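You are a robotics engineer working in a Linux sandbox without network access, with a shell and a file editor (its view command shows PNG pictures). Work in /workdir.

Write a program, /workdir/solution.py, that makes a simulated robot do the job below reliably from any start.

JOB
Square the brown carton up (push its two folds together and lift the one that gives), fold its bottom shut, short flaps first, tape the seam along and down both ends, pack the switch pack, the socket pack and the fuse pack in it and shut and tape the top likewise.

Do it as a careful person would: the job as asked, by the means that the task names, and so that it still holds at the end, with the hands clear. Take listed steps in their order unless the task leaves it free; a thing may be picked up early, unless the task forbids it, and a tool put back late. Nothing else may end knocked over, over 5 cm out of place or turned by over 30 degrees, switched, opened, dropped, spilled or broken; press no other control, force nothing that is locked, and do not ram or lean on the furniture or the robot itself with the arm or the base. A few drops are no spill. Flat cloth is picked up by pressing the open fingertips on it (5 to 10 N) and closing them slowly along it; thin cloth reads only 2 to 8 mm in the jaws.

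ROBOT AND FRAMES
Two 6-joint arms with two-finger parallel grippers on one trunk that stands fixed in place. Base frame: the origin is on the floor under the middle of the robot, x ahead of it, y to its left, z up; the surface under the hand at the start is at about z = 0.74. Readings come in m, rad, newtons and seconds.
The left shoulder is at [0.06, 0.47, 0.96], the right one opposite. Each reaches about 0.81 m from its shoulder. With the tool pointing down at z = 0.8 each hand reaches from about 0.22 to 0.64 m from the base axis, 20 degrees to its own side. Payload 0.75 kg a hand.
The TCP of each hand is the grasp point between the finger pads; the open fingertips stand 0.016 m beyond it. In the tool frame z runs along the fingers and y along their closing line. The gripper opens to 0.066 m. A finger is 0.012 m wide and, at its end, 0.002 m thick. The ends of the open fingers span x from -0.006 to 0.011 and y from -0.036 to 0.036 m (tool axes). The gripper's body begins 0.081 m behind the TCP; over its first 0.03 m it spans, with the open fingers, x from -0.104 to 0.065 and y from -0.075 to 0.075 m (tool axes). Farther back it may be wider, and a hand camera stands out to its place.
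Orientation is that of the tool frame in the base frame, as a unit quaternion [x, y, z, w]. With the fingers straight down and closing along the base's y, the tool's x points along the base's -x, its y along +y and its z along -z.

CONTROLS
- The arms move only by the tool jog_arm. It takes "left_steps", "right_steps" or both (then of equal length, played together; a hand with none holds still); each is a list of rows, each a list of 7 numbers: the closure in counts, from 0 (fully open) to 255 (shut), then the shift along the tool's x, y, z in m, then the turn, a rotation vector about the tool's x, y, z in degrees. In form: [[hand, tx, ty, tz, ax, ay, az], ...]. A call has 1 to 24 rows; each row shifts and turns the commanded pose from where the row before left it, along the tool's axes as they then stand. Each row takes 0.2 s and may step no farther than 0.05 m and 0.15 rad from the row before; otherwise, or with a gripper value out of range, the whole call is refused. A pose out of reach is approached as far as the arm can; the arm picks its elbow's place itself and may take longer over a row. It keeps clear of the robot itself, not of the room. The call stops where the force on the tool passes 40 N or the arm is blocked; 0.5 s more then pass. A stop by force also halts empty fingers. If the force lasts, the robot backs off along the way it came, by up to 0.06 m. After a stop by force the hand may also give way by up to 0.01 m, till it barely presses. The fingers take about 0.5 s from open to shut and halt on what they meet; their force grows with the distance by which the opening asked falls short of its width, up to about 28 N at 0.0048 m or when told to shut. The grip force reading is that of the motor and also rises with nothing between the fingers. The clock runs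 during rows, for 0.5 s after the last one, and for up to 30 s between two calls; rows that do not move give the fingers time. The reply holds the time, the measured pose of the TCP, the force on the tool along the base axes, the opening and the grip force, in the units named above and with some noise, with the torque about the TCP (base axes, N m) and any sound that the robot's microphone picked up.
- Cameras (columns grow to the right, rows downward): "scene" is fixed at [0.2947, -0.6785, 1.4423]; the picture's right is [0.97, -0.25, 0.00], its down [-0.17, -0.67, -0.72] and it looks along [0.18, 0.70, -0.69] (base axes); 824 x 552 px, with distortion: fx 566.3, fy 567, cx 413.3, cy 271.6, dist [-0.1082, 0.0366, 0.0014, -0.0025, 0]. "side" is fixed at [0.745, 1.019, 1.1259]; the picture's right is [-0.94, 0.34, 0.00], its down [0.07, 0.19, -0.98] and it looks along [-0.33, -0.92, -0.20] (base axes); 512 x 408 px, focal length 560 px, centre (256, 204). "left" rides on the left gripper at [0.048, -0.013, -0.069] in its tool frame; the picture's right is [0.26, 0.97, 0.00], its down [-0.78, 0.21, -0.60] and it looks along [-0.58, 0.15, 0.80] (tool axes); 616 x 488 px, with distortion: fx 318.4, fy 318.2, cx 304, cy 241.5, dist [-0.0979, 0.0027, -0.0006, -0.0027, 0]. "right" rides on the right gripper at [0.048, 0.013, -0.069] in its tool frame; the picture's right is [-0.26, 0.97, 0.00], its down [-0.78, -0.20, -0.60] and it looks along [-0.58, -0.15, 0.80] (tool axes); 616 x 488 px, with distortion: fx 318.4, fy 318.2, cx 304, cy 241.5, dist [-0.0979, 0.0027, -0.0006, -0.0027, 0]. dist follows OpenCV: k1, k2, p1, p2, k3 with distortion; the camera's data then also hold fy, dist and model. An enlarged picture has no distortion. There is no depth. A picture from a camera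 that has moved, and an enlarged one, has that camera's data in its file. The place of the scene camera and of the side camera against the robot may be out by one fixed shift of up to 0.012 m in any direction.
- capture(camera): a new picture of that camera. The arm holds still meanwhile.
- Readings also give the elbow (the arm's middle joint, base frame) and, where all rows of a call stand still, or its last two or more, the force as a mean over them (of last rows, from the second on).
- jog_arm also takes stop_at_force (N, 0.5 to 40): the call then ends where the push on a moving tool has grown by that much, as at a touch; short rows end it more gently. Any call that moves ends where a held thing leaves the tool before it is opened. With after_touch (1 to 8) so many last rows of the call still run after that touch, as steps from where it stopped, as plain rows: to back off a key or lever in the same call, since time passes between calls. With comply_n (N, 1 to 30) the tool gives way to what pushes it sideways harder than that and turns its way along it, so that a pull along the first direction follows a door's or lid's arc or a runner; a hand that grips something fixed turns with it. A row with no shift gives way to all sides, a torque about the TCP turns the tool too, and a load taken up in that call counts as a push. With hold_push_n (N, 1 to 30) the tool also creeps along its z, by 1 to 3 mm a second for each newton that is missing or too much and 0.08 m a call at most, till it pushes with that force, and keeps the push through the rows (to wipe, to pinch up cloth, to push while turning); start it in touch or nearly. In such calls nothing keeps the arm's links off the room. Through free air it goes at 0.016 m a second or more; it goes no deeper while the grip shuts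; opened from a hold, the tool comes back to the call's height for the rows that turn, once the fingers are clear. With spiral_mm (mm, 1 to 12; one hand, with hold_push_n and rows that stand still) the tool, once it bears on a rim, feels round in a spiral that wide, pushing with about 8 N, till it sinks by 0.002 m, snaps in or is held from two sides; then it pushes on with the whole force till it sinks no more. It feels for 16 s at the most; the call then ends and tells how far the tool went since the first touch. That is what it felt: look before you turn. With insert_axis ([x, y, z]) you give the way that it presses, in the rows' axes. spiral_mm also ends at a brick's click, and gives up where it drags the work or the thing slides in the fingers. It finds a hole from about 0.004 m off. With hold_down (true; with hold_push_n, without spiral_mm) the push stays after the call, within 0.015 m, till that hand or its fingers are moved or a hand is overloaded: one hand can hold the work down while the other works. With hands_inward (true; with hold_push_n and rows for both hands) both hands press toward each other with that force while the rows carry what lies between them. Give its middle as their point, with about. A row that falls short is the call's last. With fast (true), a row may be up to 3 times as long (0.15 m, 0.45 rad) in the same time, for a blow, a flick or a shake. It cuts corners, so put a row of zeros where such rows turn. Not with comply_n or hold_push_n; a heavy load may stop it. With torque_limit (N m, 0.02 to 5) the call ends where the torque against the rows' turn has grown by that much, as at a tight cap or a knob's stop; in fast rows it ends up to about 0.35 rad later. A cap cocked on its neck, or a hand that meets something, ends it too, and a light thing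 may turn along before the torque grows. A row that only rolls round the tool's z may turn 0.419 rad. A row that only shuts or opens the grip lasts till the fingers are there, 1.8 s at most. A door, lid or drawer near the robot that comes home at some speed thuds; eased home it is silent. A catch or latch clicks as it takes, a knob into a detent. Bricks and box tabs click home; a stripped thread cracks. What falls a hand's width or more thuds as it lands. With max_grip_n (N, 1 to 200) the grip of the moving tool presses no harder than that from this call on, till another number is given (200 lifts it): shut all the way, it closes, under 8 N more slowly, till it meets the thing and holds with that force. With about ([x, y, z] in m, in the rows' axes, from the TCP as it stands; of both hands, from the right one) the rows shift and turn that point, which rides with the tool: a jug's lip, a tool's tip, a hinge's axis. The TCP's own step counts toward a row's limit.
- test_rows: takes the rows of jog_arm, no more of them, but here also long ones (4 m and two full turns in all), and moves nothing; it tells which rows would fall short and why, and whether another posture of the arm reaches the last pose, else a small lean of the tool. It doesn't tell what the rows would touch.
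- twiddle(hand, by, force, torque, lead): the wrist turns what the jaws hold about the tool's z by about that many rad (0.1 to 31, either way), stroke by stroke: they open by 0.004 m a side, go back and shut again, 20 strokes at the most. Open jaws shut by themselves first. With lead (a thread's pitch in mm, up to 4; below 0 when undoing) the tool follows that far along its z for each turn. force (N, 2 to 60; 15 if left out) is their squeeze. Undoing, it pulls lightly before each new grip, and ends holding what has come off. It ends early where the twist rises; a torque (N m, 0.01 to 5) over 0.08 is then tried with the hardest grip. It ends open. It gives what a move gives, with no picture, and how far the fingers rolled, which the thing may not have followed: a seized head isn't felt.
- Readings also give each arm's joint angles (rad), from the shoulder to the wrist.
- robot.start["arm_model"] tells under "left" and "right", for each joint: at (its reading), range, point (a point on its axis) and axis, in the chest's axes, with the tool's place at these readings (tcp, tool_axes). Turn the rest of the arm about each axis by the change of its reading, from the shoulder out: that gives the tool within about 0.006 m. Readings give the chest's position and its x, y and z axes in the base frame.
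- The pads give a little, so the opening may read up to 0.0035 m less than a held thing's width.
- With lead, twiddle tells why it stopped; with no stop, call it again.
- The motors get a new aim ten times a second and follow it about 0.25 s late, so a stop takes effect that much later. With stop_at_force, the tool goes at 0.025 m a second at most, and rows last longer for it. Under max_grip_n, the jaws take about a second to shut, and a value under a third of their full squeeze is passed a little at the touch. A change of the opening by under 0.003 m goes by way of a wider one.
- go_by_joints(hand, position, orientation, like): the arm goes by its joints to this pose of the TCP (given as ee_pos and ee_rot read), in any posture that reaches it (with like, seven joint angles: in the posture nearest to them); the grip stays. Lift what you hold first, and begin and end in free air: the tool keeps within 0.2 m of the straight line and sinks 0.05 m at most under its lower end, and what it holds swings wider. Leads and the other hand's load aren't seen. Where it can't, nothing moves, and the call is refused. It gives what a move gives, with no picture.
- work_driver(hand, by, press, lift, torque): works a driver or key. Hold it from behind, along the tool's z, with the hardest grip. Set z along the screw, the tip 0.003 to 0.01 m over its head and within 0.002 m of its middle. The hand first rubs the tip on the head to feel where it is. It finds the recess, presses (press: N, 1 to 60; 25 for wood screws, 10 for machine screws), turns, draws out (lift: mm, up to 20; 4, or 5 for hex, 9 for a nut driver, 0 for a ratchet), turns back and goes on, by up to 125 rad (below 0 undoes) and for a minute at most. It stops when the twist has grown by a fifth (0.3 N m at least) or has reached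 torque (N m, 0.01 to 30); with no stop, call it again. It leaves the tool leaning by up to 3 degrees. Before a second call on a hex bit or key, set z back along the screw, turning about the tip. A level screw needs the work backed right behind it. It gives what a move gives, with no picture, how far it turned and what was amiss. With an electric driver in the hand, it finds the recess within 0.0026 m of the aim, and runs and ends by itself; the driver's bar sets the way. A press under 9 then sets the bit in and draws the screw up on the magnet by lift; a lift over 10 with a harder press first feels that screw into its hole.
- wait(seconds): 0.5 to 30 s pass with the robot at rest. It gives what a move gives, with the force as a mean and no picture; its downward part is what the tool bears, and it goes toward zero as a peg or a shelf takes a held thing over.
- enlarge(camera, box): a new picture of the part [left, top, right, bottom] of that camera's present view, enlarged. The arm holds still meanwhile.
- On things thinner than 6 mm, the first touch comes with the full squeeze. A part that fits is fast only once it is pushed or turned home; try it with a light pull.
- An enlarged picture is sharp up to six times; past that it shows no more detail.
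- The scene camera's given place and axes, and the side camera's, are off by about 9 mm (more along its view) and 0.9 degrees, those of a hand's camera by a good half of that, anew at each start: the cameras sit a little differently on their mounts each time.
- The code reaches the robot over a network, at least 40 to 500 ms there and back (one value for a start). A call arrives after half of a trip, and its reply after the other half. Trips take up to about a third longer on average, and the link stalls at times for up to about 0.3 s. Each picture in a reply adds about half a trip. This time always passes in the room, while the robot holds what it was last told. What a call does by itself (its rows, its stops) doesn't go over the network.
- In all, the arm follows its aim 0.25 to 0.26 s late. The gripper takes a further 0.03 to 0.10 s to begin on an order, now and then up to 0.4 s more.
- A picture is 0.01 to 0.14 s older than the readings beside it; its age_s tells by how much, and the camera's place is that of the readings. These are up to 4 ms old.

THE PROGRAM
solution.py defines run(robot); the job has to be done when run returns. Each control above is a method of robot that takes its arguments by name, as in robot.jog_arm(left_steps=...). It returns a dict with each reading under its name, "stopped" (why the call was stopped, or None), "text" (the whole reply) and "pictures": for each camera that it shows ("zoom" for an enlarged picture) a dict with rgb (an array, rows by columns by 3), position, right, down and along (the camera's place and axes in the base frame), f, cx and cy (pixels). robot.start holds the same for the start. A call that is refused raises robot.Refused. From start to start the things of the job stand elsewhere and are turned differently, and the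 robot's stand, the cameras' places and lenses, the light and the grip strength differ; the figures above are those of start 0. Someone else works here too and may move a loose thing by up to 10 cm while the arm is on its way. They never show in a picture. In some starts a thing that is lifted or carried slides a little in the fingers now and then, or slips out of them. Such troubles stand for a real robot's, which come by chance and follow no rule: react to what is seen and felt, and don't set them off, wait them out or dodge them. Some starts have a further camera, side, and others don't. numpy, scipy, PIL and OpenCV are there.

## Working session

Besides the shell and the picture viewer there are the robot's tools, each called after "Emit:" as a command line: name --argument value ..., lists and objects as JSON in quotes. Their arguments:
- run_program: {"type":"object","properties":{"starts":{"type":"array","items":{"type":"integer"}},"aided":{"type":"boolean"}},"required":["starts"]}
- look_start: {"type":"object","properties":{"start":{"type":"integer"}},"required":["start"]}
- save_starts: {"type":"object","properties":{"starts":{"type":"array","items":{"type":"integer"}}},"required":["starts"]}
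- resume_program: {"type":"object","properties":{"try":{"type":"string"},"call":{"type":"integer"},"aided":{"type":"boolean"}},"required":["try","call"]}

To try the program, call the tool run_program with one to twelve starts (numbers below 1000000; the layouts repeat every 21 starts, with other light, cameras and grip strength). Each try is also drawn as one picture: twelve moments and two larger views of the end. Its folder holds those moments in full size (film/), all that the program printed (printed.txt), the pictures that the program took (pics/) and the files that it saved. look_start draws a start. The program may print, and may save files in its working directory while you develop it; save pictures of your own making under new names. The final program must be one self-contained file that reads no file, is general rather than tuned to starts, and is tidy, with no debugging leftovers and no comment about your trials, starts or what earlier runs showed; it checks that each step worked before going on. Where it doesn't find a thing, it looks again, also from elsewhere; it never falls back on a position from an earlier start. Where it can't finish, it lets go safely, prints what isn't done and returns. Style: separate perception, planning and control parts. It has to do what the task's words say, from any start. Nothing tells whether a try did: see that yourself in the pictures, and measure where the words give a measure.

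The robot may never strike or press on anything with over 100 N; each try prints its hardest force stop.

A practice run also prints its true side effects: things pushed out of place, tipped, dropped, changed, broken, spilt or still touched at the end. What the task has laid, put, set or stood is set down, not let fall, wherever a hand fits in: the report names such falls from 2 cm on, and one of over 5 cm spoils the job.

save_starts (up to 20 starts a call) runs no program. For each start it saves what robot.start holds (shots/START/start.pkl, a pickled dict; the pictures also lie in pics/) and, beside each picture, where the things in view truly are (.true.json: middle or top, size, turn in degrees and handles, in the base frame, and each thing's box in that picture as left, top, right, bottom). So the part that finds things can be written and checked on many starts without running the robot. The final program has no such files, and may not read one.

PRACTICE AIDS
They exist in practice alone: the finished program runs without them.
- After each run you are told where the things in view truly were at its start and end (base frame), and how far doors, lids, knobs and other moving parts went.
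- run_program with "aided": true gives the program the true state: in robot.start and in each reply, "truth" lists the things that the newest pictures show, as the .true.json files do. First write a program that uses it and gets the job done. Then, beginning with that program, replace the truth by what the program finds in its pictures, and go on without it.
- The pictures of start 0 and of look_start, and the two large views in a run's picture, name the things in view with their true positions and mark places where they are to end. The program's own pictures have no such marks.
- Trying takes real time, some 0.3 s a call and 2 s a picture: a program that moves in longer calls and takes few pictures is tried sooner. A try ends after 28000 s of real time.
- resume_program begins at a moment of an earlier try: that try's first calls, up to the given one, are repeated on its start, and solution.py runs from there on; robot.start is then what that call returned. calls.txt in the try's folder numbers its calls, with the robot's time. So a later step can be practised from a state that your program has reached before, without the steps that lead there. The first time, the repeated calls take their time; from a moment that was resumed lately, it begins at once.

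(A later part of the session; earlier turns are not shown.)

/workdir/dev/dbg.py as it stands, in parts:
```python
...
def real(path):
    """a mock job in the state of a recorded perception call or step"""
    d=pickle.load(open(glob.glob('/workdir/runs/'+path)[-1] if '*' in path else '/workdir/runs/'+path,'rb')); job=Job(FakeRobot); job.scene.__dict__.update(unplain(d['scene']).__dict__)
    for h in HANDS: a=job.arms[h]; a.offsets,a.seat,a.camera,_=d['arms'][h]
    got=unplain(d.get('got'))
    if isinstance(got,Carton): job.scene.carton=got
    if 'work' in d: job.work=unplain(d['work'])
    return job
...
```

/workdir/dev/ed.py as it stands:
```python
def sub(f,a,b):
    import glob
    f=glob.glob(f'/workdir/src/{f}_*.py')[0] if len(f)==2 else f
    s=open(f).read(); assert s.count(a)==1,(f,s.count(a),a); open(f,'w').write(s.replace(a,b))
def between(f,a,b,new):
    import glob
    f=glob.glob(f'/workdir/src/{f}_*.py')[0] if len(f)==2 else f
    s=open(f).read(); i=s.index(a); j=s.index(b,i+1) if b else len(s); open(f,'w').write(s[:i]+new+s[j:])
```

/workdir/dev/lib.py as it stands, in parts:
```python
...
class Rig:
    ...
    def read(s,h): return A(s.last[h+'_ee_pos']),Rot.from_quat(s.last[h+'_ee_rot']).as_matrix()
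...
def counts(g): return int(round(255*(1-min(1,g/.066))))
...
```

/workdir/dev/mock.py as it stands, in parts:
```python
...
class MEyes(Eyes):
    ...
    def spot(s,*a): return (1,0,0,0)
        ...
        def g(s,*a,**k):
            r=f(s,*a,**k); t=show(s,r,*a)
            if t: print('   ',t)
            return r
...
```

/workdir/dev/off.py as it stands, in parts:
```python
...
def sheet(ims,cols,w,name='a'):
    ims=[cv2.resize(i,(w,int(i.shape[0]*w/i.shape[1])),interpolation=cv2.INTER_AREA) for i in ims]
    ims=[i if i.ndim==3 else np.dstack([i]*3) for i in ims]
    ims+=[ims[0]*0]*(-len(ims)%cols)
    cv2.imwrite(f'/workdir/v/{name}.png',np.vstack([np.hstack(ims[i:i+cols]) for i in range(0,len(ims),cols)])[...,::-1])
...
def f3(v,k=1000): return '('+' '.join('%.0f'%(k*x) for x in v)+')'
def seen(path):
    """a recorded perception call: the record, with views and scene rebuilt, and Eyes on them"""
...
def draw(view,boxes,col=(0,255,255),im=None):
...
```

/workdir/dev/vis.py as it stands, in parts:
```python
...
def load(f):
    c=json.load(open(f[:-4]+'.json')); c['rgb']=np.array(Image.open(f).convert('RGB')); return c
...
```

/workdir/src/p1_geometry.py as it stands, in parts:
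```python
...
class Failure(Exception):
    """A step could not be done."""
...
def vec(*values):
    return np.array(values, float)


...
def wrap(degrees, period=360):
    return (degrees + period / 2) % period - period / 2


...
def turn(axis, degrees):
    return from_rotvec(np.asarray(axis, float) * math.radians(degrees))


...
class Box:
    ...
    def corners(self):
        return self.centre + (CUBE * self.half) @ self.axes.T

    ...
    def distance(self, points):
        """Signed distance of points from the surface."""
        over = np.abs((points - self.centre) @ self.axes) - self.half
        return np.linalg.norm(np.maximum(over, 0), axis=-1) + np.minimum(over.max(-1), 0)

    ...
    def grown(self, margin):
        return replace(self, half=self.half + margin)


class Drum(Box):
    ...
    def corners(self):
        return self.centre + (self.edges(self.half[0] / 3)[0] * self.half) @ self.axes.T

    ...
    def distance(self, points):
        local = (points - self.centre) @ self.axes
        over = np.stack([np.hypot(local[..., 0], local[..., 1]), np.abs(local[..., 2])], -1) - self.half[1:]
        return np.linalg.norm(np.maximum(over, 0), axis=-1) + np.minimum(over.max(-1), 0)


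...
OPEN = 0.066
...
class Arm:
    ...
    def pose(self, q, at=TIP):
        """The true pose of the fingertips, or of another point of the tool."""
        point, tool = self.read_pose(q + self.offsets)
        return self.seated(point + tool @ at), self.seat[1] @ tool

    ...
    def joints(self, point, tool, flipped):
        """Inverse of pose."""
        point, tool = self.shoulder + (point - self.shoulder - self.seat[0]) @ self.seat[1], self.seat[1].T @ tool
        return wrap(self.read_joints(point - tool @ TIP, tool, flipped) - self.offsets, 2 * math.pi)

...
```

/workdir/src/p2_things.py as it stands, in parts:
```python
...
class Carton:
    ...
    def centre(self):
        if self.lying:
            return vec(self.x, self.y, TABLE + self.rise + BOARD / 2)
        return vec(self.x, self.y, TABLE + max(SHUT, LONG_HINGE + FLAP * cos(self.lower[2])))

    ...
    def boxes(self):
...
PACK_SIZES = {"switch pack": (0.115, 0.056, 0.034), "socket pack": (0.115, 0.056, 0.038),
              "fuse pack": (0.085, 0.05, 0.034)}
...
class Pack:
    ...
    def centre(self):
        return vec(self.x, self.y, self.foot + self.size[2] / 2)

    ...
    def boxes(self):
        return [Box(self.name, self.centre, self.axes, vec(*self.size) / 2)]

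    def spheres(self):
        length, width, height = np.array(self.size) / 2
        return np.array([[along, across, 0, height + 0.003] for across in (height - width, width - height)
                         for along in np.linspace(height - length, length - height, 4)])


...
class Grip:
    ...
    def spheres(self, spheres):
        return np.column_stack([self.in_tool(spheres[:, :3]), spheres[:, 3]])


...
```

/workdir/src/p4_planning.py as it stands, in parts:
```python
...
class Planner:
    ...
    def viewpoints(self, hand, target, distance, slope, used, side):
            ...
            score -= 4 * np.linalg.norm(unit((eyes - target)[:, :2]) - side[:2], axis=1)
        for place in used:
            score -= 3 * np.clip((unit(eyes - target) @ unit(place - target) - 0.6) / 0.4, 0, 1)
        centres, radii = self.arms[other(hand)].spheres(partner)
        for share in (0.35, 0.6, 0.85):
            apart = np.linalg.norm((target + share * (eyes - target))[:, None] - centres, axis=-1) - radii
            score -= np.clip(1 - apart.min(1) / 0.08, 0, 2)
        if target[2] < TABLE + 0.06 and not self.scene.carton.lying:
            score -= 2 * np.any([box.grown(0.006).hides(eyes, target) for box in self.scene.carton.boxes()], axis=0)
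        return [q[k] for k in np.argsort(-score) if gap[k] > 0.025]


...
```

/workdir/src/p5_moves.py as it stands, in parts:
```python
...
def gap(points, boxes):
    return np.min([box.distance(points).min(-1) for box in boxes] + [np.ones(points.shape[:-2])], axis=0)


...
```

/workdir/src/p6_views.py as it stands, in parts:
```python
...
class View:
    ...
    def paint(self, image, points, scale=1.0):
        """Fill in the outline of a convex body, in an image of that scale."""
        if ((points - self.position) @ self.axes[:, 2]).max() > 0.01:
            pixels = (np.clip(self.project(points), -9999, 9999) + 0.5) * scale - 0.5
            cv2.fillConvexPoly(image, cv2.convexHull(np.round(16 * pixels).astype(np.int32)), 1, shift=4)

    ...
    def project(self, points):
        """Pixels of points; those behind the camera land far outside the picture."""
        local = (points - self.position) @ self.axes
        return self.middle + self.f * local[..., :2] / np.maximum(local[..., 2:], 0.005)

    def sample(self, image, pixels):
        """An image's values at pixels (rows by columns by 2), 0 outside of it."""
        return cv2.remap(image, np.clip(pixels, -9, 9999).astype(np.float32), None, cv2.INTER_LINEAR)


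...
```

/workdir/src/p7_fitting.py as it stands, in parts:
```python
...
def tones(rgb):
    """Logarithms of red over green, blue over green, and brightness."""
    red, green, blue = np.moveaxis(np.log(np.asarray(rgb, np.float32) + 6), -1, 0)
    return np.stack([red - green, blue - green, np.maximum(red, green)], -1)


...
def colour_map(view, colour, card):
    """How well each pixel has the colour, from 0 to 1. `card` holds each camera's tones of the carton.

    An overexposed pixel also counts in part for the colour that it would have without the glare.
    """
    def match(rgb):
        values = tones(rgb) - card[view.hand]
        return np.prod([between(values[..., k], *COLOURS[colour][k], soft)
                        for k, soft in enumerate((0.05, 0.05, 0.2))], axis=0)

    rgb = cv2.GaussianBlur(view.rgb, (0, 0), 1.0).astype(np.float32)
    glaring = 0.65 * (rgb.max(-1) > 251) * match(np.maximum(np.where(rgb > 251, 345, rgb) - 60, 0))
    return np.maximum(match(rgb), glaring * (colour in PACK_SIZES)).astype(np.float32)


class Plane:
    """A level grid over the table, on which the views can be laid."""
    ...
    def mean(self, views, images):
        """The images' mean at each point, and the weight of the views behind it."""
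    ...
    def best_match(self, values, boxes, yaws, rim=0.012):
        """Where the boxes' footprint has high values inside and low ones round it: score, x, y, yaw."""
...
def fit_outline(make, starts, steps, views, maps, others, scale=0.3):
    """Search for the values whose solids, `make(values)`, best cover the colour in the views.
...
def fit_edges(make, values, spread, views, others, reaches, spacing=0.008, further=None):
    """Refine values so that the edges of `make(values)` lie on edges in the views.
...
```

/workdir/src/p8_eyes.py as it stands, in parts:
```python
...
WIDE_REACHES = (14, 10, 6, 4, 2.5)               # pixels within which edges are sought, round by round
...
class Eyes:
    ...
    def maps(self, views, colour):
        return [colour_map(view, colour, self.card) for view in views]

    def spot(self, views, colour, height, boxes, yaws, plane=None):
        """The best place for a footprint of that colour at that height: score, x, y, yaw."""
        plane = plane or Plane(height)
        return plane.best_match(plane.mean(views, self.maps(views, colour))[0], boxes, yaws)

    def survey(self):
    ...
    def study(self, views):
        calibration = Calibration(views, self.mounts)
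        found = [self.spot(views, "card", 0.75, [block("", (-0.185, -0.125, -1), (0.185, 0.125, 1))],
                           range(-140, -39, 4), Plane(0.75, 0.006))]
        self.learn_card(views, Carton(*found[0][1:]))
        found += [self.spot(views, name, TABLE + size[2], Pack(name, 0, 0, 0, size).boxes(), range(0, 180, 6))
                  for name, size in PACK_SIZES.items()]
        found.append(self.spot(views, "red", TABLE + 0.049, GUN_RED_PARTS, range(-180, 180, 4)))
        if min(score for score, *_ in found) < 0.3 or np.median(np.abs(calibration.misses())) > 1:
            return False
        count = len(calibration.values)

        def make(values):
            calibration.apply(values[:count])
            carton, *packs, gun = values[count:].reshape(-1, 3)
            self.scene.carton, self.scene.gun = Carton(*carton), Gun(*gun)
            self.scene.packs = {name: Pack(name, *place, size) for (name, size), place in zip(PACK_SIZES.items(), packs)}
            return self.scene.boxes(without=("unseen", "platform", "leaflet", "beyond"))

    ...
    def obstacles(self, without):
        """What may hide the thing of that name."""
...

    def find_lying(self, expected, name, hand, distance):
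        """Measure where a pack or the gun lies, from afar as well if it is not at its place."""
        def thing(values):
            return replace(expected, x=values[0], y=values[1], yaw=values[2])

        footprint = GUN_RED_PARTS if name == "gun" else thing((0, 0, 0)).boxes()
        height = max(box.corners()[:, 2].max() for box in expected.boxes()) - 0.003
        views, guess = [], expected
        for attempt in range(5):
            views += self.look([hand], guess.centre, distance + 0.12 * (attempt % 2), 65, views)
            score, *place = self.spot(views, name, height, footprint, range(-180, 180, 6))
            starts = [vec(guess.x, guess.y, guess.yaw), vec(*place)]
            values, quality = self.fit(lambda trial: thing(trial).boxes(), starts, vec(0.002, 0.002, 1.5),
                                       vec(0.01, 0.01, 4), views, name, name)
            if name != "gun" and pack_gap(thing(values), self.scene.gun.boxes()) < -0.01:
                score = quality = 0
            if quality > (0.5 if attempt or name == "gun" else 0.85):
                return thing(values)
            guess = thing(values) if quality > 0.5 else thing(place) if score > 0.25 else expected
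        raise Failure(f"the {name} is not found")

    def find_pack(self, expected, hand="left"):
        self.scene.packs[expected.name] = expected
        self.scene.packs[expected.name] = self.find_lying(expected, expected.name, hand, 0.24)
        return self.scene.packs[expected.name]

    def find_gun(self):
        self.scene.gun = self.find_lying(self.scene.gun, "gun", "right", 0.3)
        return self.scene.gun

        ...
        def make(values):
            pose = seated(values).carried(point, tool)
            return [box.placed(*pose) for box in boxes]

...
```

```bash
cd /workdir; cat > dev/sh.py <<'E'
exec(open('/workdir/dev/off.py').read())
ims=[]
for f in sys.argv[1:]:
    d=seen(glob.glob('/workdir/runs/'+f+'*')[0]); exp,name=d['args'][:2]; e=d['eyes']
    t=d['truth'].get(name if name!='gun' else 'red tape gun'); c=np.array(t['centre']) if t else exp.centre
    row=[];row2=[]
    for v,m in zip(d['views'],e.maps(d['views'],name)):
        x,y=np.clip(v.project(c[None])[0],(110,90),(616-110,488-90)).astype(int)
        row.append(draw(v,exp.boxes())[y-90:y+90,x-110:x+110]); row2.append((255*m*(.3+.7*v.free)).astype(np.uint8)[y-90:y+90,x-110:x+110])
        px=v.project(c[None]+.017*Z); print(v.hand,f3(v.position),v.sample(v.rgb,px[None])[0,0],tones(v.sample(v.rgb,px[None])[0,0])-e.card[v.hand])
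    ims+=(row+[row[0]*0]*5)[:5]+(row2+[row2[0]*0]*5)[:5]
sheet(ims,5,220)
E
OMP_NUM_THREADS=1 python3 dev/sh.py 078_start13/see352 078_start17/see352 078_start9/see365
```

```text
left (595 275 971) [246 216 166] [-0.057  0.053  0.231]
left (387 69 1047) [254 151  60] [ 0.321 -0.559  0.262]
left (408 323 892) [255 156  72] [ 0.293 -0.423  0.266]
left (408 323 892) [255 172  81] [ 0.199 -0.408  0.266]
left (408 323 892) [255 163  75] [ 0.251 -0.427  0.266]
left (586 202 972) [255 223 166] [-0.109  0.044  0.166]
left (406 24 1084) [255 177  91] [ 0.115 -0.305  0.166]
left (336 224 898) [255 175  92] [ 0.126 -0.283  0.166]
left (511 460 910) [255 209 151] [-0.046  0.016  0.166]
left (511 460 910) [252 204 148] [-0.034  0.02   0.155]
left (354 36 994) [247 177 116] [ 0.201 -0.128  0.26 ]
left (91 -114 1060) [96 82 60] [ 0.024 -0.01  -0.648]
left (360 48 997) [255 208 143] [ 0.075 -0.084  0.292]
left (507 265 918) [92 76 52] [ 0.055 -0.069 -0.688]
left (395 -54 1001) [255 193 111] [ 0.148 -0.253  0.292]
```

View /workdir/v/a.png

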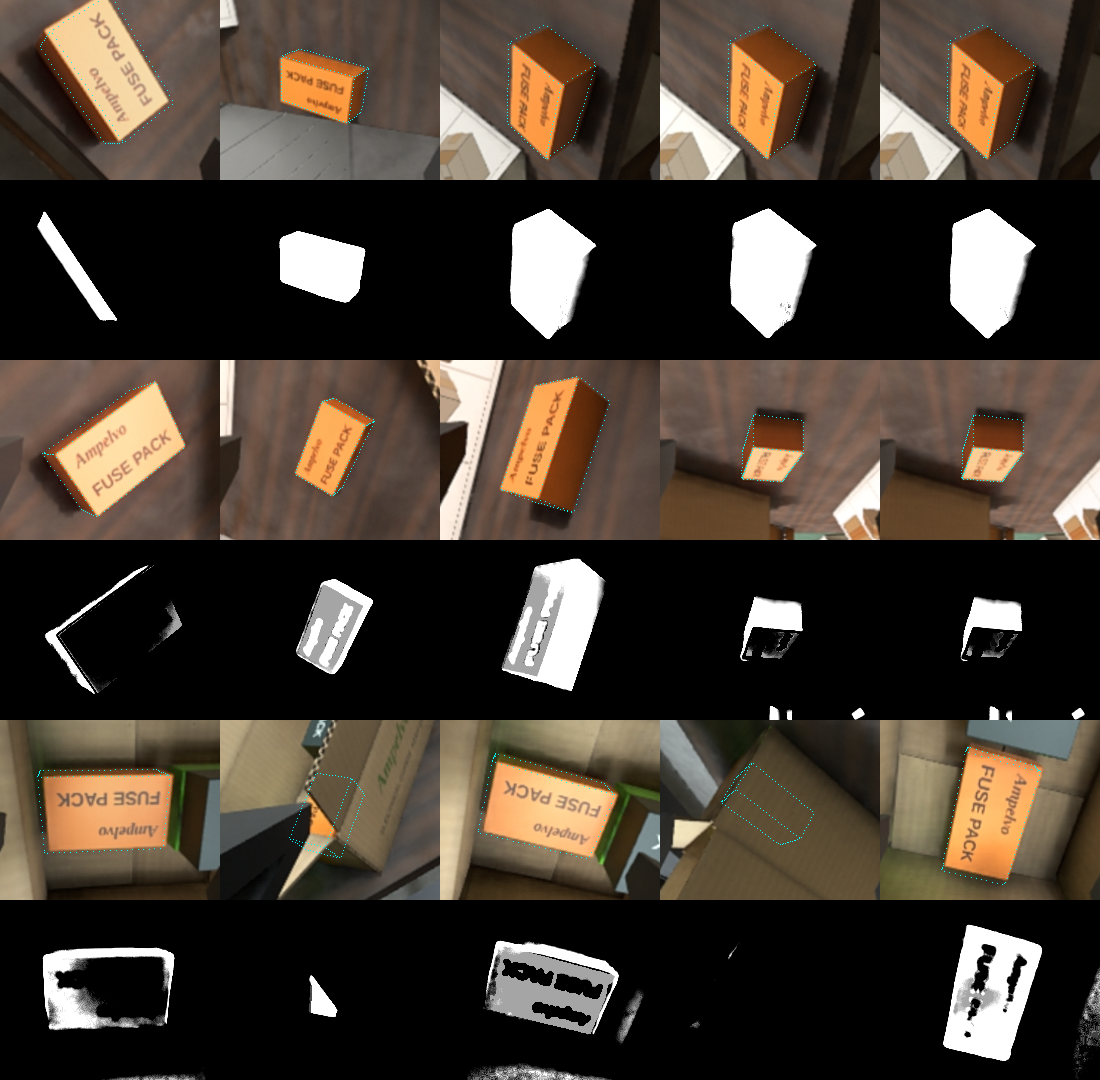

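```bash
cd /workdir; cat > /tmp/e.py <<'E'
exec(open('/workdir/dev/ed.py').read())
between('p7','def fit_outline(','def match_edges','''class Outline:
    """Compares the outline of the solids `make(values)` with a colour's maps of the views."""
    SCALE, EVEN = 0.3, 0.45                      # a pixel with so much of the colour speaks neither for nor against

    def __init__(self, make, values, views, maps, others):
        def shrunk(image):
            return cv2.resize(image, None, fx=self.SCALE, fy=self.SCALE, interpolation=cv2.INTER_AREA)

        self.make, self.views, self.evidence, self.known = make, views, [], []
        for view, colour in zip(views, maps):
            depth = min(np.linalg.norm(box.centre - view.position) for box in make(values))
            covered = (~view.free).astype(np.uint8)
            for box in others:
                if np.linalg.norm(box.centre - view.position) < depth + 0.03:
                    view.paint(covered, box.corners())
            self.known.append(shrunk(1 - covered.astype(np.float32)))
            self.evidence.append(shrunk(colour - self.EVEN) * self.known[-1])

    def sums(self, values, images):
        """Each image's sum within the outline."""
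        bodies, sums = [box.corners() for box in self.make(values)], []
        for view, image in zip(self.views, images):
            mask = np.zeros(image.shape, np.uint8)
            for body in bodies:
                view.paint(mask, body, self.SCALE)
            sums.append(float((image * mask).sum()))
        return np.array(sums)

    def share(self, values, glossy):
        """The share of the outline's area that has the colour. For a glossy thing the best view counts."""
        evidence, area = self.sums(values, self.evidence), self.sums(values, self.known)
        pairs = zip(evidence, area) if glossy else [(evidence.sum(), area.sum())]
        return max(own / size + self.EVEN if size > 25 else 0.0 for own, size in pairs)

    def climb(self, values, steps):
        score = self.sums(values, self.evidence).sum()
        for _ in range(12):
            before = score
            for step, sign in itertools.product(np.diag(steps), (1, -1)):
                while (trial := self.sums(values + sign * step, self.evidence).sum()) > score + 2:
                    values, score = values + sign * step, trial
            if score == before:
                break
        return score, values

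    def best(self, starts, steps):
        """The values under which the outline best covers the colour."""
        values = max((self.climb(np.array(start), 4 * steps) for start in starts), key=lambda result: result[0])[1]
        for factor in (2, 1, 0.5):
            values = self.climb(values, factor * steps)[1]
        return values


''')
between('p8','''        others = self.obstacles(name)
        values, cover''','    def short_flap','''        others, glossy = self.obstacles(name), name in PACK_SIZES
        outline = Outline(make, starts[0], views, self.maps(views, colour), others)
        rough = outline.best(starts, steps)
        tries = [(rough, WIDE_REACHES[2:]), (rough, WIDE_REACHES)] + [(start, WIDE_REACHES) for start in starts if glossy]
        fits = [fit_edges(make, start, spread, views, others, reaches) for start, reaches in tries]
        values, support = max(fits, key=lambda fit: fit[1] + glossy * outline.share(fit[0], glossy) / 2)
        return values, min(support, outline.share(values, glossy))

''')
E
cp -r src /tmp/src_old; python3 /tmp/e.py; cat > dev/ly.py <<'E'
exec(open('/workdir/dev/off.py').read())
import collections
class Out(Exception): pass
st=collections.Counter()
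files=sorted(f for r in sys.argv[2:] for f in glob.glob(f'/workdir/runs/{r}*/see*_lying.pkl'))[int(sys.argv[1])::2]
for f in files:
    d=seen(f); e=d['eyes']; exp,name,hand,dist=d['args'][:4]; V=list(d['views']); Q=[]
    def look(*a,**k):
        if not V: raise Out
        return [V.pop(0)]
    e.look=look; rf=e.fit
    def fit(*a): r=rf(*a); Q.append((round(float(r[1]),2),r[0])); return r
    e.fit=fit
    try: got=e.find_lying(exp,name,hand,dist); res='ok'
    except Out: res='more'
    except Failure: res='FAIL'
    t=d['truth'].get(name if name!='gun' else 'red tape gun'); sh=d['shift']
    if t:
        c=t['handles'][0] if name=='gun' else t['centre']; p=turn(Z,sh[2])@vec(c[0]-.45,c[1]+.1,0)+vec(.45+sh[0],sh[1]-.1,0); ty=t['yaw']+sh[2]
    elif d['got']: p=d['got'].centre; ty=d['got'].yaw
    else: p=exp.centre; ty=exp.yaw
    E=[(q,round(1000*np.hypot(*(v[:2]-p[:2]))),round(wrap(v[2]-ty,180))) for q,v in Q]
    bad=E[-1][1]>5 or abs(E[-1][2])>3
    st[name,res,len(Q),bool(bad)]+=1
    if bad or res!='ok' or len(Q)>2 or E[-1][0]<.6: print(f[14:-10],name,res,E,flush=True)
print(sorted(st.items()))
E
export OMP_NUM_THREADS=1; (python3 dev/ly.py 0 076 077 078 > /tmp/l0.txt 2>&1 &  python3 dev/ly.py 1 076 077 078 >/tmp/l1.txt 2>&1; wait); cat /tmp/l0.txt /tmp/l1.txt
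```

```text
076_start22/see070 switch pack more [(0.84, 1, -1)]
076_start32/see306 switch pack ok [(0.69, 1, -1), (0.55, 1, -1)]
076_start32/see331 socket pack ok [(0.63, 1, 0), (0.52, 1, 0)]
077_start25/see382 fuse pack FAIL [(0.47, 1, 0), (0.14, 466, -46), (0.37, 466, -45), (0.67, 458, -6), (0.47, 1, 0)]
077_start28/see414 gun ok [(0.58, 2, 1)]
078_start10/see057 socket pack ok [(0.69, 1, 0), (0.4, 1, 0), (0.64, 2, 0)]
078_start14/see053 fuse pack more [(0.84, 0, 0)]
078_start14/see296 socket pack ok [(0.57, 3, 1), (0.55, 2, 0)]
078_start19/see445 gun ok [(0.63, 19, -1)]
078_start3/see309 socket pack ok [(0.61, 2, 0), (0.59, 2, 0)]
078_start9/see365 fuse pack FAIL [(0.1, 3, 0), (0.0, 17, 68), (0.46, 3, 0), (0.38, 3, 0), (0.39, 3, 0)]
[(('fuse pack', 'FAIL', 5, False), 2), (('fuse pack', 'more', 1, False), 1), (('fuse pack', 'ok', 1, False), 20), (('fuse pack', 'ok', 2, False), 18), (('gun', 'ok', 1, False), 29), (('gun', 'ok', 1, True), 1), (('socket pack', 'ok', 1, False), 2), (('socket pack', 'ok', 2, False), 17), (('socket pack', 'ok', 3, False), 1), (('switch pack', 'more', 1, False), 1), (('switch pack', 'ok', 1, False), 23), (('switch pack', 'ok', 2, False), 6)]
076_start15/see353 fuse pack ok [(0.4, 0, 0), (0.33, 456, -14), (0.91, 1, 0)]
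076_start22/see289 switch pack more [(0.85, 1, -1)]
076_start22/see327 switch pack more [(0.84, 1, 0)]
076_start32/see062 switch pack ok [(0.64, 3, -1), (0.59, 1, 0)]
077_start25/see306 socket pack ok [(0.64, 1, 0), (0.48, 1, 0), (0.56, 1, 0)]
078_start10/see395 fuse pack ok [(0.24, 1, 0), (0.55, 1, -1)]
078_start10/see454 fuse pack more [(0.35, 1, 0), (0.0, 597, 87)]
078_start10/see467 fuse pack more [(0.81, 1, 0)]
078_start14/see353 fuse pack ok [(0.09, 3, 4), (0.48, 467, -12), (0.73, 1, -1)]
078_start16/see338 fuse pack more [(0.84, 1, 0)]
[(('fuse pack', 'more', 1, False), 2), (('fuse pack', 'more', 2, True), 1), (('fuse pack', 'ok', 1, False), 17), (('fuse pack', 'ok', 2, False), 17), (('fuse pack', 'ok', 3, False), 2), (('gun', 'ok', 1, False), 28), (('gun', 'ok', 2, False), 1), (('socket pack', 'ok', 2, False), 19), (('socket pack', 'ok', 3, False), 1), (('switch pack', 'more', 1, False), 2), (('switch pack', 'ok', 1, False), 26), (('switch pack', 'ok', 2, False), 4)]
```

```bash
cd /workdir; sed -n '/== 6/,/== 8/p' runs/078_start10/log.txt | grep -v "capt\|TEXT" | sed 's/ jog_//; s/F([^)]*)//g' | awk -F'|' '{k=$2; if (k!=p || $0 ~ /see/) print; p=k}' | cut -c1-170 | head -50
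```

```text
269 t697 begin:2106<push_together L9(325 -7 977)  w0 | (383 -67 792) y-45 h90 u-0 c92 (-0 -0 1 0)
273 t705 push_flaps:2291<push_together L6(323 -4 891)  w0 R6(449 -127 894)  w0 | (383 -67 792) y-45 h90 u-0 c92 (-1 -1 1 0)
274 t707 push_flaps:2292<push_together L2(312 10 898)  w0 R2(459 -136 899)  w0 | (385 -65 792) y-45 h90 u-0 c92 (-8 -8 1 0)
275 t708 push_flaps:2292<push_together L2(303 19 898)  w0 R2(466 -142 897)  w0 | (385 -64 792) y-45 h90 u-0 c92 (-17 -15 1 0)
276 t710 push_flaps:2292<push_together L3(292 29 894)  w0 R3(480 -156 894)  w0 | (384 -66 792) y-45 h90 u-0 c92 (-28 -29 1 0)
277 t711 push_flaps:2292<push_together L2(284 36 887)  w0 R2(488 -164 887)  w0 | (385 -65 792) y-45 h90 u-0 c92 (-38 -39 1 0)
278 t712 push_flaps:2292<push_together L2(278 41 880)  w0 R2(495 -171 880)  w0 | (384 -66 792) y-45 h90 u-0 c92 (-46 -48 1 0)
279 t714 push_flaps:2292<push_together L2(271 48 869)  w0 R2(508 -184 869)  w0 | (384 -66 792) y-45 h90 u-0 c92 (-61 -66 1 0)
280 t715 push_flaps:2292<push_together L2(265 50 854)  w0 R2(508 -185 856)  w0 | (383 -66 792) y-45 h90 u-0 c92 (-76 -77 1 0)
281 t717 push_flaps:2292<push_together L2(263 52 842)  w0 R2(507 -186 842)  w0 | (384 -65 792) y-45 h90 u-0 c92 (-89 -90 1 0)
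282 t718 push_flaps:2292<push_together L2(264 51 828)  w0 R2(506 -185 829)  w0 | (384 -65 792) y-45 h90 u-0 c92 (-102 -101 1 0)
283 t725 wait swing:2325<splay L0(264 52 827)  w0 R0(506 -184 827)  w0 | (384 -65 792) y-45 h90 u-0 c92 (-103 -103 1 0)
284 t728 swing:2326<splay L12(291 25 973)  w0 R12(480 -158 971)  w0 | (383 -65 792) y-45 h90 u-0 c92 (-60 -60 1 0)
288 see carton n2 q[0.69] 1s err (2 -2) -0.1 c0 (138 9 0 1) BAD
289 t737 begin:2106<push_together L4(341 -21 958)  w0 | (383 -65 792) y-45 h90 u-0 c92 (-60 -60 1 0)
294 t747 push_flaps:2292<push_together L3(331 -10 886)  w0 R3(498 -179 867)  w0 | (383 -65 792) y-45 h90 u-0 c92 (-60 -64 1 0)
295 t748 push_flaps:2292<push_together L3(317 3 896)  w0 R3(502 -182 863)  w0 | (384 -65 792) y-45 h90 u-0 c92 (-60 -70 1 0)
296 t750 push_flaps:2292<push_together L3(300 20 897)  w0 R3(506 -184 858)  w0 | (383 -69 792) y-44 h90 u-0 c92 (-60 -75 1 0)
297 t752 push_flaps:2292<push_together L3(284 35 888)  w0 R3(504 -187 847)  w0 | (383 -69 792) y-45 h90 u-0 c92 (-60 -84 1 0)
298 t754 push_flaps:2292<push_together L3(274 45 872)  w0 R3(507 -186 844)  w0 | (383 -69 792) y-44 h90 u-0 c92 (-60 -88 1 0)
299 t755 push_flaps:2292<push_together L3(268 51 852)  w0 R3(506 -186 836)  w0 | (382 -69 792) y-44 h90 u-0 c92 (-78 -95 1 0)
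300 t757 push_flaps:2292<push_together L3(268 52 831)  w0 R3(504 -186 830)  w0 | (383 -68 792) y-44 h90 u-0 c92 (-100 -101 1 0)
301 t764 wait swing:2325<splay L0(267 52 830)  w0 R0(504 -186 828)  w0 | (383 -68 792) y-44 h90 u-0 c92 (-101 -102 1 0)
302 t767 swing:2326<splay L12(292 26 973)  w0 R12(479 -160 972)  w0 | (382 -68 792) y-44 h90 u-0 c92 (-60 -60 1 0)
306 see carton n2 q[0.75] 1s err (0 -1) -0.2 c-0 (2 5 -0 1) 
307 t777 begin:2106<push_together L11(414 -37 966)  w0 | (382 -68 792) y-44 h90 u-0 c92 (-60 -60 1 0)
310 t786 push_flaps:2291<push_together L6(418 -30 896)  w0 R6(347 -106 895)  w0 | (382 -68 793) y-44 h90 u-0 c92 (-60 -60 -0 0)
311 t788 push_flaps:2292<push_together L2(424 -21 898)  w0 R2(336 -120 901)  w0 | (378 -73 792) y-45 h90 u-0 c92 (-60 -60 -5 -5)
312 t789 push_flaps:2292<push_together L2(428 -17 899)  w0 R2(332 -124 902)  w0 | (378 -73 792) y-45 h90 u-0 c92 (-60 -60 -9 -8)
313 t790 push_flaps:2292<push_together L1(432 -14 901)  w0 R1(330 -126 902)  w0 | (379 -73 792) y-45 h90 u-0 c92 (-60 -60 -11 -11)
314 t792 push_flaps:2292<push_together L1(434 -12 901)  w0 R1(326 -130 901)  w0 | (378 -74 792) y-45 h90 u-0 c92 (-60 -60 -15 -14)
315 t793 push_flaps:2292<push_together L1(438 -8 900)  w0 R1(323 -133 900)  w0 | (379 -73 792) y-45 h90 u-0 c92 (-60 -60 -19 -18)
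316 t794 push_flaps:2292<push_together L1(440 -5 899)  w0 R1(320 -137 899)  w0 | (378 -74 792) y-45 h90 u-0 c92 (-60 -60 -22 -22)
317 t795 push_flaps:2292<push_together L1(443 -2 897)  w0 R1(318 -139 897)  w0 | (378 -74 792) y-45 h90 u-0 c92 (-60 -60 -24 -25)
318 t796 push_flaps:2292<push_together L1(447 1 896)  w0 R1(315 -142 897)  w0 | (378 -75 792) y-45 h90 u-0 c92 (-60 -60 -27 -29)
319 t797 push_flaps:2292<push_together L1(448 2 895)  w0 R1(312 -145 895)  w0 | (378 -75 792) y-45 h90 u-0 c92 (-60 -60 -30 -30)
320 t804 wait swing:2325<splay L0(448 3 895)  w0 R0(312 -146 894)  w0 | (378 -74 793) y-45 h90 u-0 c92 (-60 -60 -32 -30)
321 t807 swing:2326<splay L9(448 3 975)  w0 R9(317 -138 977)  w0 | (382 -70 793) y-45 h90 u-0 c92 (-60 -60 -16 -15)
325 see carton n2 q[0.75] 1s err (-0 0) -0.1 c-0 (2 -0 -0 2) 
326 t817 look:1925<find_lying L8(266 144 888)  w66 | (382 -70 793) y-45 h90 u-0 c92 (-60 -60 -16 -15)
327 see lying n1 q[0.91] 1s err (0 -1) 0.2 
328 t824 begin_alone:2113<put_in L24(413 172 858)  w66 | (382 -70 793) y-45 h90 u-0 c92 (-60 -60 -16 -15)
334 t842 begin_alone:2113<put_in L24(397 373 1090)  w55 | (402 -68 793) y-54 h90 u-0 c92 (-52 -60 -16 -15)
339 see held n2 q[0.83] 0s (5 -0 -0)(0 1 0) err(-2 1 -3) err(1 -2 -1)
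340 t862 look:1925<find_carton R24(180 -82 1011)  w66 | (402 -68 793) y-54 h90 u-0 c92 (-52 -60 -16 -15)
342 see carton n2 q[0.53] 1s err (-1 1) 0.0 c1 (-6 -0 -0 2) 
343 t871 put_in:2447<pack L24(403 -70 773)  w55 | (402 -68 793) y-54 h90 u-0 c92 (-52 -60 -16 -15)
349 see lying n1 q[0.95] 1s err (-0 -1) 0.4 
```

```bash
cd /workdir; sed -n '/^327 see/,/^339 /p' runs/078_start10/log.txt | sed 's/ jog_//' | cut -c1-120; sed -n '/== 9/,/^415 /p' runs/078_start10/log.txt | grep -v "capt\|TEXT" | sed 's/ jog_//; s/|.*//' | cut -c1-100; python3 - <<'E'
import pickle,numpy as np
np.set_printoptions(precision=2,suppress=True)
for h,q,c,f,t,k in pickle.load(open('/workdir/runs/078_start10/joints.pkl','rb')):
    if 325<k<337: print(k,h,q,c[0])
E
```

```text
327 see lying n1 q[0.91] 1s err (0 -1) 0.2 
328 t824 begin_alone:2113<put_in L24(413 172 858) F(0 -0 3) w66 | (382 -70 793) y-45 h90 u-0 c92 (-60 -60 -16 -15)
329 t826 begin_alone:2113<put_in L6(306 165 814) F(1 -0 1) w66 | (382 -70 793) y-45 h90 u-0 c92 (-60 -60 -16 -15)
330 t827 go_b begin_alone:2113<put_in L0(309 162 818) F(-3 3 -1) w66 | (382 -70 793) y-45 h90 u-0 c92 (-60 -60 -16 -15)
331 t830 put_in:2430<pack L8(307 165 755) F(-2 1 3) w66 | (382 -70 793) y-45 h90 u-0 c92 (-60 -60 -16 -15)
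332 t832 take_up:2404<put_in L1(307 165 754) F(-1 0 4) w55 | (382 -70 793) y-45 h90 u-0 c92 (-60 -60 -16 -15)
333 t834 put_in:2436<pack L7(309 162 826) F(-1 1 -7) w55 | (382 -70 793) y-45 h90 u-0 c92 (-60 -60 -16 -15)
334 t842 begin_alone:2113<put_in L24(397 373 1090) F(-5 2 -3) w55 | (402 -68 793) y-54 h90 u-0 c92 (-52 -60 -16 -15)
335 t848 begin_alone:2113<put_in L24(594 109 1427) F(-1 0 0) w55 | (402 -68 793) y-54 h90 u-0 c92 (-52 -60 -16 -15)
336 t852 begin_alone:2113<put_in L18(385 -75 940) F(-2 4 -0) w55 | (402 -68 793) y-54 h90 u-0 c92 (-52 -60 -16 -15)
337 t855 look:1925<put_in R8(326 -248 1039) F(4 4 2) w66 | (402 -68 793) y-54 h90 u-0 c92 (-52 -60 -16 -15)
338 t0 capt take:1829<take
339 t0 capt take:1829<take
== 9 pack the fuse pack @378 530s (402 -68 792) y-54 h90 u-0 c92 (-52 -60 -16 -15)
379 t977 look:1925<find_lying L14(508 140 888) F(2 -1 3) w66 
381 t983 look:1925<find_lying L21(453 31 995) F(4 -4 -2) w66 
382 see lying n2 q[0.73, 0.78] 1s err (-0 0) -0.2 
383 t989 begin_alone:2113<slide_pack L9(540 97 839) F(-14 10 -1) w66 
384 t990 go_b begin_alone:2113<slide_pack L0(536 98 834) F(10 -7 -1) w66 
385 t992 slide:2121<slide_pack L4(537 98 782) F(1 -1 4) w66 
386 t994 slide:2122<slide_pack L4(535 99 773) F(-7 6 14) w66 
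387 t996 slide:2123<slide_pack L7(504 126 773) F(10 -8 8) w66 
388 t998 slide:2125<slide_pack L1(504 126 774) F(6 -6 0) w66 
389 t1000 slide:2126<slide_pack L8(505 127 833) F(1 -1 -5) w66 
390 t1003 look:1925<find_lying L9(536 176 882) F(12 -5 -3) w66 
392 t1008 look:1925<find_lying L14(421 61 993) F(8 -11 2) w66 
394 t1015 look:1925<find_lying L24(402 189 830) F(-2 1 4) w66 
395 see lying n3 q[0.24, 0.44, 0.52] 1s err (-0 -1) -0.5 
396 t1020 look:1925<find_lying L16(449 121 885) F(-0 0 -5) w66 
397 see lying n1 q[0.94] 0s err (0 -2) -0.4 
398 t1026 begin_alone:2113<slide_pack L6(506 121 836) F(-11 9 -0) w66 
399 t1028 slide:2121<slide_pack L4(506 121 782) F(1 -2 3) w66 
400 t1030 slide:2122<slide_pack L4(504 123 772) F(-8 5 14) w66 
401 t1031 slide:2123<slide_pack L3(501 132 772) F(7 -9 7) w66 
402 t1032 slide:2125<slide_pack L1(501 133 773) F(3 -4 0) w66 
403 t1035 slide:2126<slide_pack L8(506 136 831) F(1 -1 -4) w66 
404 t1038 look:1925<find_lying L8(547 181 881) F(12 -4 -2) w66 
406 t1042 look:1925<find_lying L12(427 74 991) F(3 -3 -2) w66 
408 t1049 look:1925<find_lying L24(438 179 891) F(0 -2 3) w66 
409 t1051 look:1925<find_lying L3(428 188 864) F(0 -1 3) w66 
410 see lying n3 q[0.24, 0.45, 0.57] 1s err (0 0) 0.4 
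411 t1056 look:1925<find_lying L13(463 177 885) F(-5 6 1) w66 
413 t1060 look:1925<find_lying L15(414 57 987) F(0 -2 2) w66 
414 see lying n2 q[0.64, 0.62] 1s err (1 -1) -0.0 
415 t1069 begin_alone:2113<slide_pack L22(506 133 838) F(-6 5 1) w66 
326 left [ 1.15  0.25  1.79 -0.3   1.16  0.21] [0.28 0.04 1.08]
328 left [ 0.65  0.21  2.16 -2.2  -0.25  1.78] [0.27 0.13 0.91]
329 left [ 0.8   0.22  2.21 -2.65 -0.47  2.05] [0.39 0.17 0.87]
330 left [ 0.8   0.22  2.2  -2.65 -0.48  2.05] [0.29 0.17 0.83]
331 left [ 0.8   0.39  2.23 -2.33 -0.32  1.7 ] [0.3  0.16 0.84]
332 left [ 0.8   0.39  2.23 -2.31 -0.32  1.68] [0.29 0.17 0.77]
333 left [ 0.8   0.19  2.19 -2.68 -0.51  2.08] [0.29 0.17 0.77]
334 left [ 0.03 -0.65  2.57 -1.42 -0.51  2.4 ] [0.3  0.16 0.85]
335 left [ 0.63  0.42  0.72 -0.49 -0.06  0.95] [0.38 0.36 1.1 ]
336 left [ 1.1   0.78  0.77 -0.2   1.18  0.31] [0.56 0.1  1.43]
```

```bash
cd /workdir; OMP_NUM_THREADS=1 python3 dev/sh.py 077_start25/see382 078_start19/see445 078_start10/see454 >/dev/null; python3 -c "
import cv2; i=cv2.imread('/workdir/v/a.png'); cv2.imwrite('/workdir/v/a.png',cv2.resize(i,None,fx=.75,fy=.75,interpolation=cv2.INTER_AREA))"
```

```text
(no output)
```

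View /workdir/v/a.png

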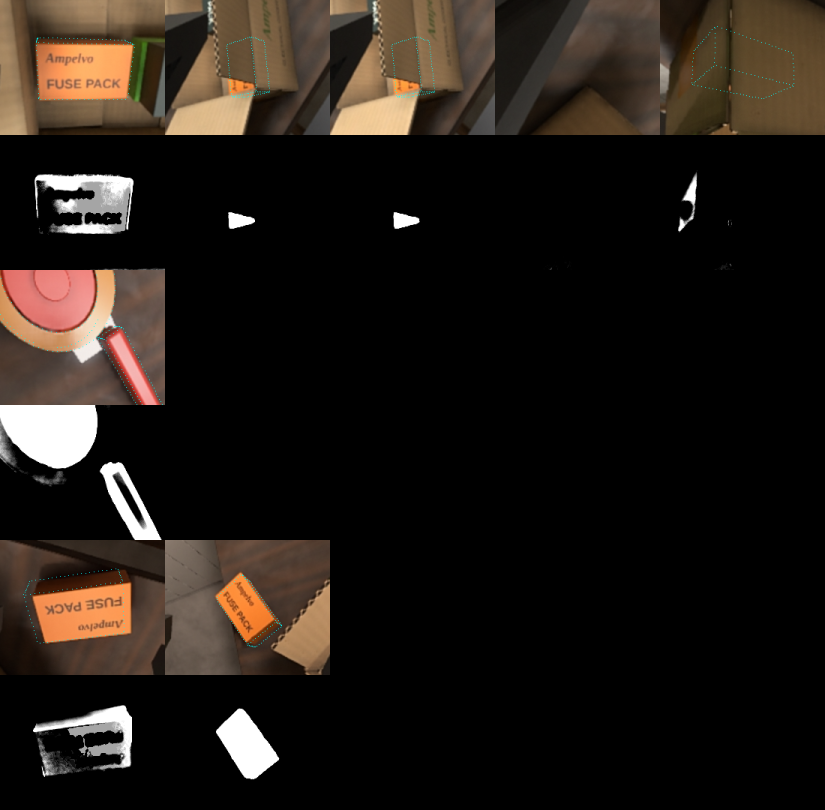

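```bash
cd /workdir; cat > /tmp/e.py <<'E'
exec(open('/workdir/dev/ed.py').read())
sub('p7','''    glaring = 0.65 * (rgb.max(-1) > 251) * match(np.maximum(np.where(rgb > 251, 345, rgb) - 60, 0))
    return np.maximum(match(rgb), glaring * (colour in PACK_SIZES)).astype(np.float32)
''','''    if colour not in PACK_SIZES:
        return match(rgb)
    unglared = np.where(rgb > 251, 320, rgb) - 0.65 * rgb.min(-1, keepdims=True)
    return np.maximum(match(rgb), np.where(rgb.max(-1) > 215, 0.65 * match(unglared), 0))
''')
sub('p7','''enumerate((0.05, 0.05, 0.2))], axis=0)
''','''enumerate((0.05, 0.05, 0.2))], axis=0).astype(np.float32)
''')
sub('p7','An overexposed pixel also counts','The packs are glossy, so a very bright pixel also counts')
sub('p4','score -= 2 * np.any([box.grown','score -= 4 * np.any([box.grown')
sub('p8','''    def spot(self, views, colour, height, boxes, yaws, plane=None):
        """The best place for a footprint of that colour at that height: score, x, y, yaw."""
        plane = plane or Plane(height)
        return plane.best_match(plane.mean(views, self.maps(views, colour))[0], boxes, yaws)
''','''    def spot(self, views, colour, height, boxes, yaws, step=0.004, taken=()):
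        """The best place, away from the boxes `taken`, for a footprint of that colour and height: score, x, y, yaw."""
        plane = Plane(height, step)
        values = plane.mean(views, self.maps(views, colour))[0]
        for box in taken:
            values *= box.distance(plane.points) > 0.02
        return plane.best_match(values, boxes, yaws)
''')
sub('p8','range(-140, -39, 4), Plane(0.75, 0.006))','range(-140, -39, 4), 0.006)')
between('p8','''        views, guess = [], expected
''','''        raise Failure(f"the {name} is not found")''','''        taken = self.scene.fixtures + ([] if name == "gun" else [box.grown(0.015) for box in self.scene.gun.boxes()])
        views, guess = [], expected
        for attempt in range(5):
            views += self.look([hand], guess.centre, distance + 0.12 * (attempt % 2), slope, views)
            score, *place = self.spot(views, name, height, footprint, range(-180, 180, 6), taken=taken)
            starts = [vec(own.x, own.y, own.yaw) for own in dict.fromkeys((guess, expected, thing(place)))]
            values, quality = self.fit(lambda trial: thing(trial).boxes(), starts, vec(0.002, 0.002, 1.5),
                                       vec(0.01, 0.01, 4), views, name, name)
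            quality *= gap(thing(values).centre[None], taken) > 0
            if quality > (0.5 if attempt else at_first_sight):
                return thing(values)
            guess = thing(values) if quality > 0.5 else thing(place) if score > 0.25 else expected
''')
sub('p8','def find_lying(self, expected, name, hand, distance):','def find_lying(self, expected, name, hand):')
sub('p8','''        footprint = GUN_RED''','''        distance, slope, at_first_sight = (0.3, 65, 0.68) if name == "gun" else (0.24, 55, 0.8)
        footprint = GUN_RED''')
sub('p8','expected.name, hand, 0.24)','expected.name, hand)')
sub('p8','"gun", "right", 0.3)','"gun", "right")')
sub('/workdir/dev/ly.py','exp,name,hand,dist=d[\'args\'][:4]','exp,name,hand=d[\'args\'][:3]')
sub('/workdir/dev/ly.py','(exp,name,hand,dist);','(exp,name,hand);')
E
python3 /tmp/e.py; grep -n "find_lying" dev/mock.py; export OMP_NUM_THREADS=1; (python3 dev/ly.py 0 076 077 078 > /tmp/l0.txt 2>&1 &  python3 dev/ly.py 1 076 077 078 >/tmp/l1.txt 2>&1; wait); cat /tmp/l0.txt /tmp/l1.txt
cat > /tmp/t.py <<'E'
exec(open('/workdir/dev/dbg.py').read())
job=real('078_start10/state7.pkl'); c=job.scene.carton
J={k:q for h,q,*_,k in pickle.load(open('runs/078_start10/joints.pkl','rb')) if h=='left'}
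for k in (326,328,329,331,333,334):
    cs,rs=job.arms['left'].spheres(J[k],OPEN); g=np.min([b.distance(cs)-rs for b in c.boxes()],0); print(k,f3(g[[g.argmin()]]),g.argmin(),f3(cs[g.argmin()]),f3(job.arms['left'].pose(J[k])[1][:,2],10))
print(job.scene.packs)
E
python3 /tmp/t.py
```

```text
076_start15/see450 gun more [(0.65, 1, -1)]
076_start32/see152 gun more [(0.6, 1, 1)]
076_start32/see306 switch pack ok [(0.69, 1, -1), (0.55, 1, -1)]
076_start32/see331 socket pack ok [(0.63, 1, 0), (0.51, 1, 0)]
077_start25/see382 fuse pack ok [(0.58, 1, 0), (0.58, 1, 0)]
077_start26/see142 gun more [(0.63, 2, 1)]
077_start27/see152 gun more [(0.62, 1, 1)]
077_start28/see414 gun more [(0.58, 2, 1)]
078_start10/see057 socket pack ok [(0.69, 1, 0), (0.4, 1, 0), (0.64, 2, 0)]
078_start12/see138 gun more [(0.64, 3, 1)]
078_start12/see538 gun more [(0.67, 3, 2)]
078_start14/see296 socket pack ok [(0.57, 3, 1), (0.55, 2, 0)]
078_start19/see445 gun more [(0.63, 19, -1)]
078_start3/see309 socket pack ok [(0.61, 2, 0), (0.59, 2, 0)]
078_start9/see365 fuse pack ok [(0.44, 3, 0), (0.44, 3, 0), (0.52, 3, 0)]
[(('fuse pack', 'ok', 1, False), 25), (('fuse pack', 'ok', 2, False), 15), (('fuse pack', 'ok', 3, False), 1), (('gun', 'more', 1, False), 7), (('gun', 'more', 1, True), 1), (('gun', 'ok', 1, False), 22), (('socket pack', 'ok', 1, False), 9), (('socket pack', 'ok', 2, False), 10), (('socket pack', 'ok', 3, False), 1), (('switch pack', 'ok', 1, False), 27), (('switch pack', 'ok', 2, False), 3)]
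076_start32/see062 switch pack ok [(0.64, 3, -1), (0.59, 1, 0)]
076_start32/see245 gun more [(0.67, 0, 1)]
076_start32/see343 socket pack ok [(0.67, 13, 0), (0.47, 13, 0), (0.7, 0, 0)]
076_start32/see488 gun more [(0.65, 2, 0)]
077_start25/see306 socket pack ok [(0.64, 1, 0), (0.48, 1, 0), (0.56, 1, 0)]
078_start10/see395 fuse pack ok [(0.53, 1, 0), (0.57, 1, -1)]
078_start12/see211 gun more [(0.63, 3, 1)]
078_start12/see471 gun more [(0.65, 3, 0)]
078_start13/see228 gun more [(0.65, 3, -1)]
078_start16/see441 gun more [(0.64, 2, -1)]
078_start19/see516 gun more [(0.68, 1, 1)]
078_start3/see225 gun more [(0.64, 1, 1)]
[(('fuse pack', 'ok', 1, False), 19), (('fuse pack', 'ok', 2, False), 20), (('gun', 'more', 1, False), 8), (('gun', 'ok', 1, False), 20), (('gun', 'ok', 2, False), 1), (('socket pack', 'ok', 1, False), 5), (('socket pack', 'ok', 2, False), 13), (('socket pack', 'ok', 3, False), 2), (('switch pack', 'ok', 1, False), 29), (('switch pack', 'ok', 2, False), 3)]
326 (53) 0 (294 161 901) (1 1 -10)
328 (71) 8 (359 178 899) (4 -5 -8)
329 (65) 8 (264 178 867) (1 -4 -9)
331 (25) 20 (311 144 922) (1 -4 -9)
333 (60) 7 (269 168 860) (1 -4 -9)
334 (330) 21 (286 372 1103) (9 -5 -2)
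{'switch pack': Pack(name='switch pack', x=np.float64(0.3125530508492828), y=np.float64(0.1350980208227689), yaw=np.float64(100.59971975593008), size=(0.115, 0.056, 0.034), foot=0.74), 'socket pack': Pack(name='socket pack', x=np.float64(0.41334907722796804), y=np.float64(0.15719160782125433), yaw=np.float64(8.789401396723475), size=(0.115, 0.056, 0.038), foot=0.74), 'fuse pack': Pack(name='fuse pack', x=np.float64(0.5359452504875604), y=np.float64(0.09689492239652218), yaw=np.float64(25.132593518639307), size=(0.085, 0.05, 0.034), foot=0.74)}
```

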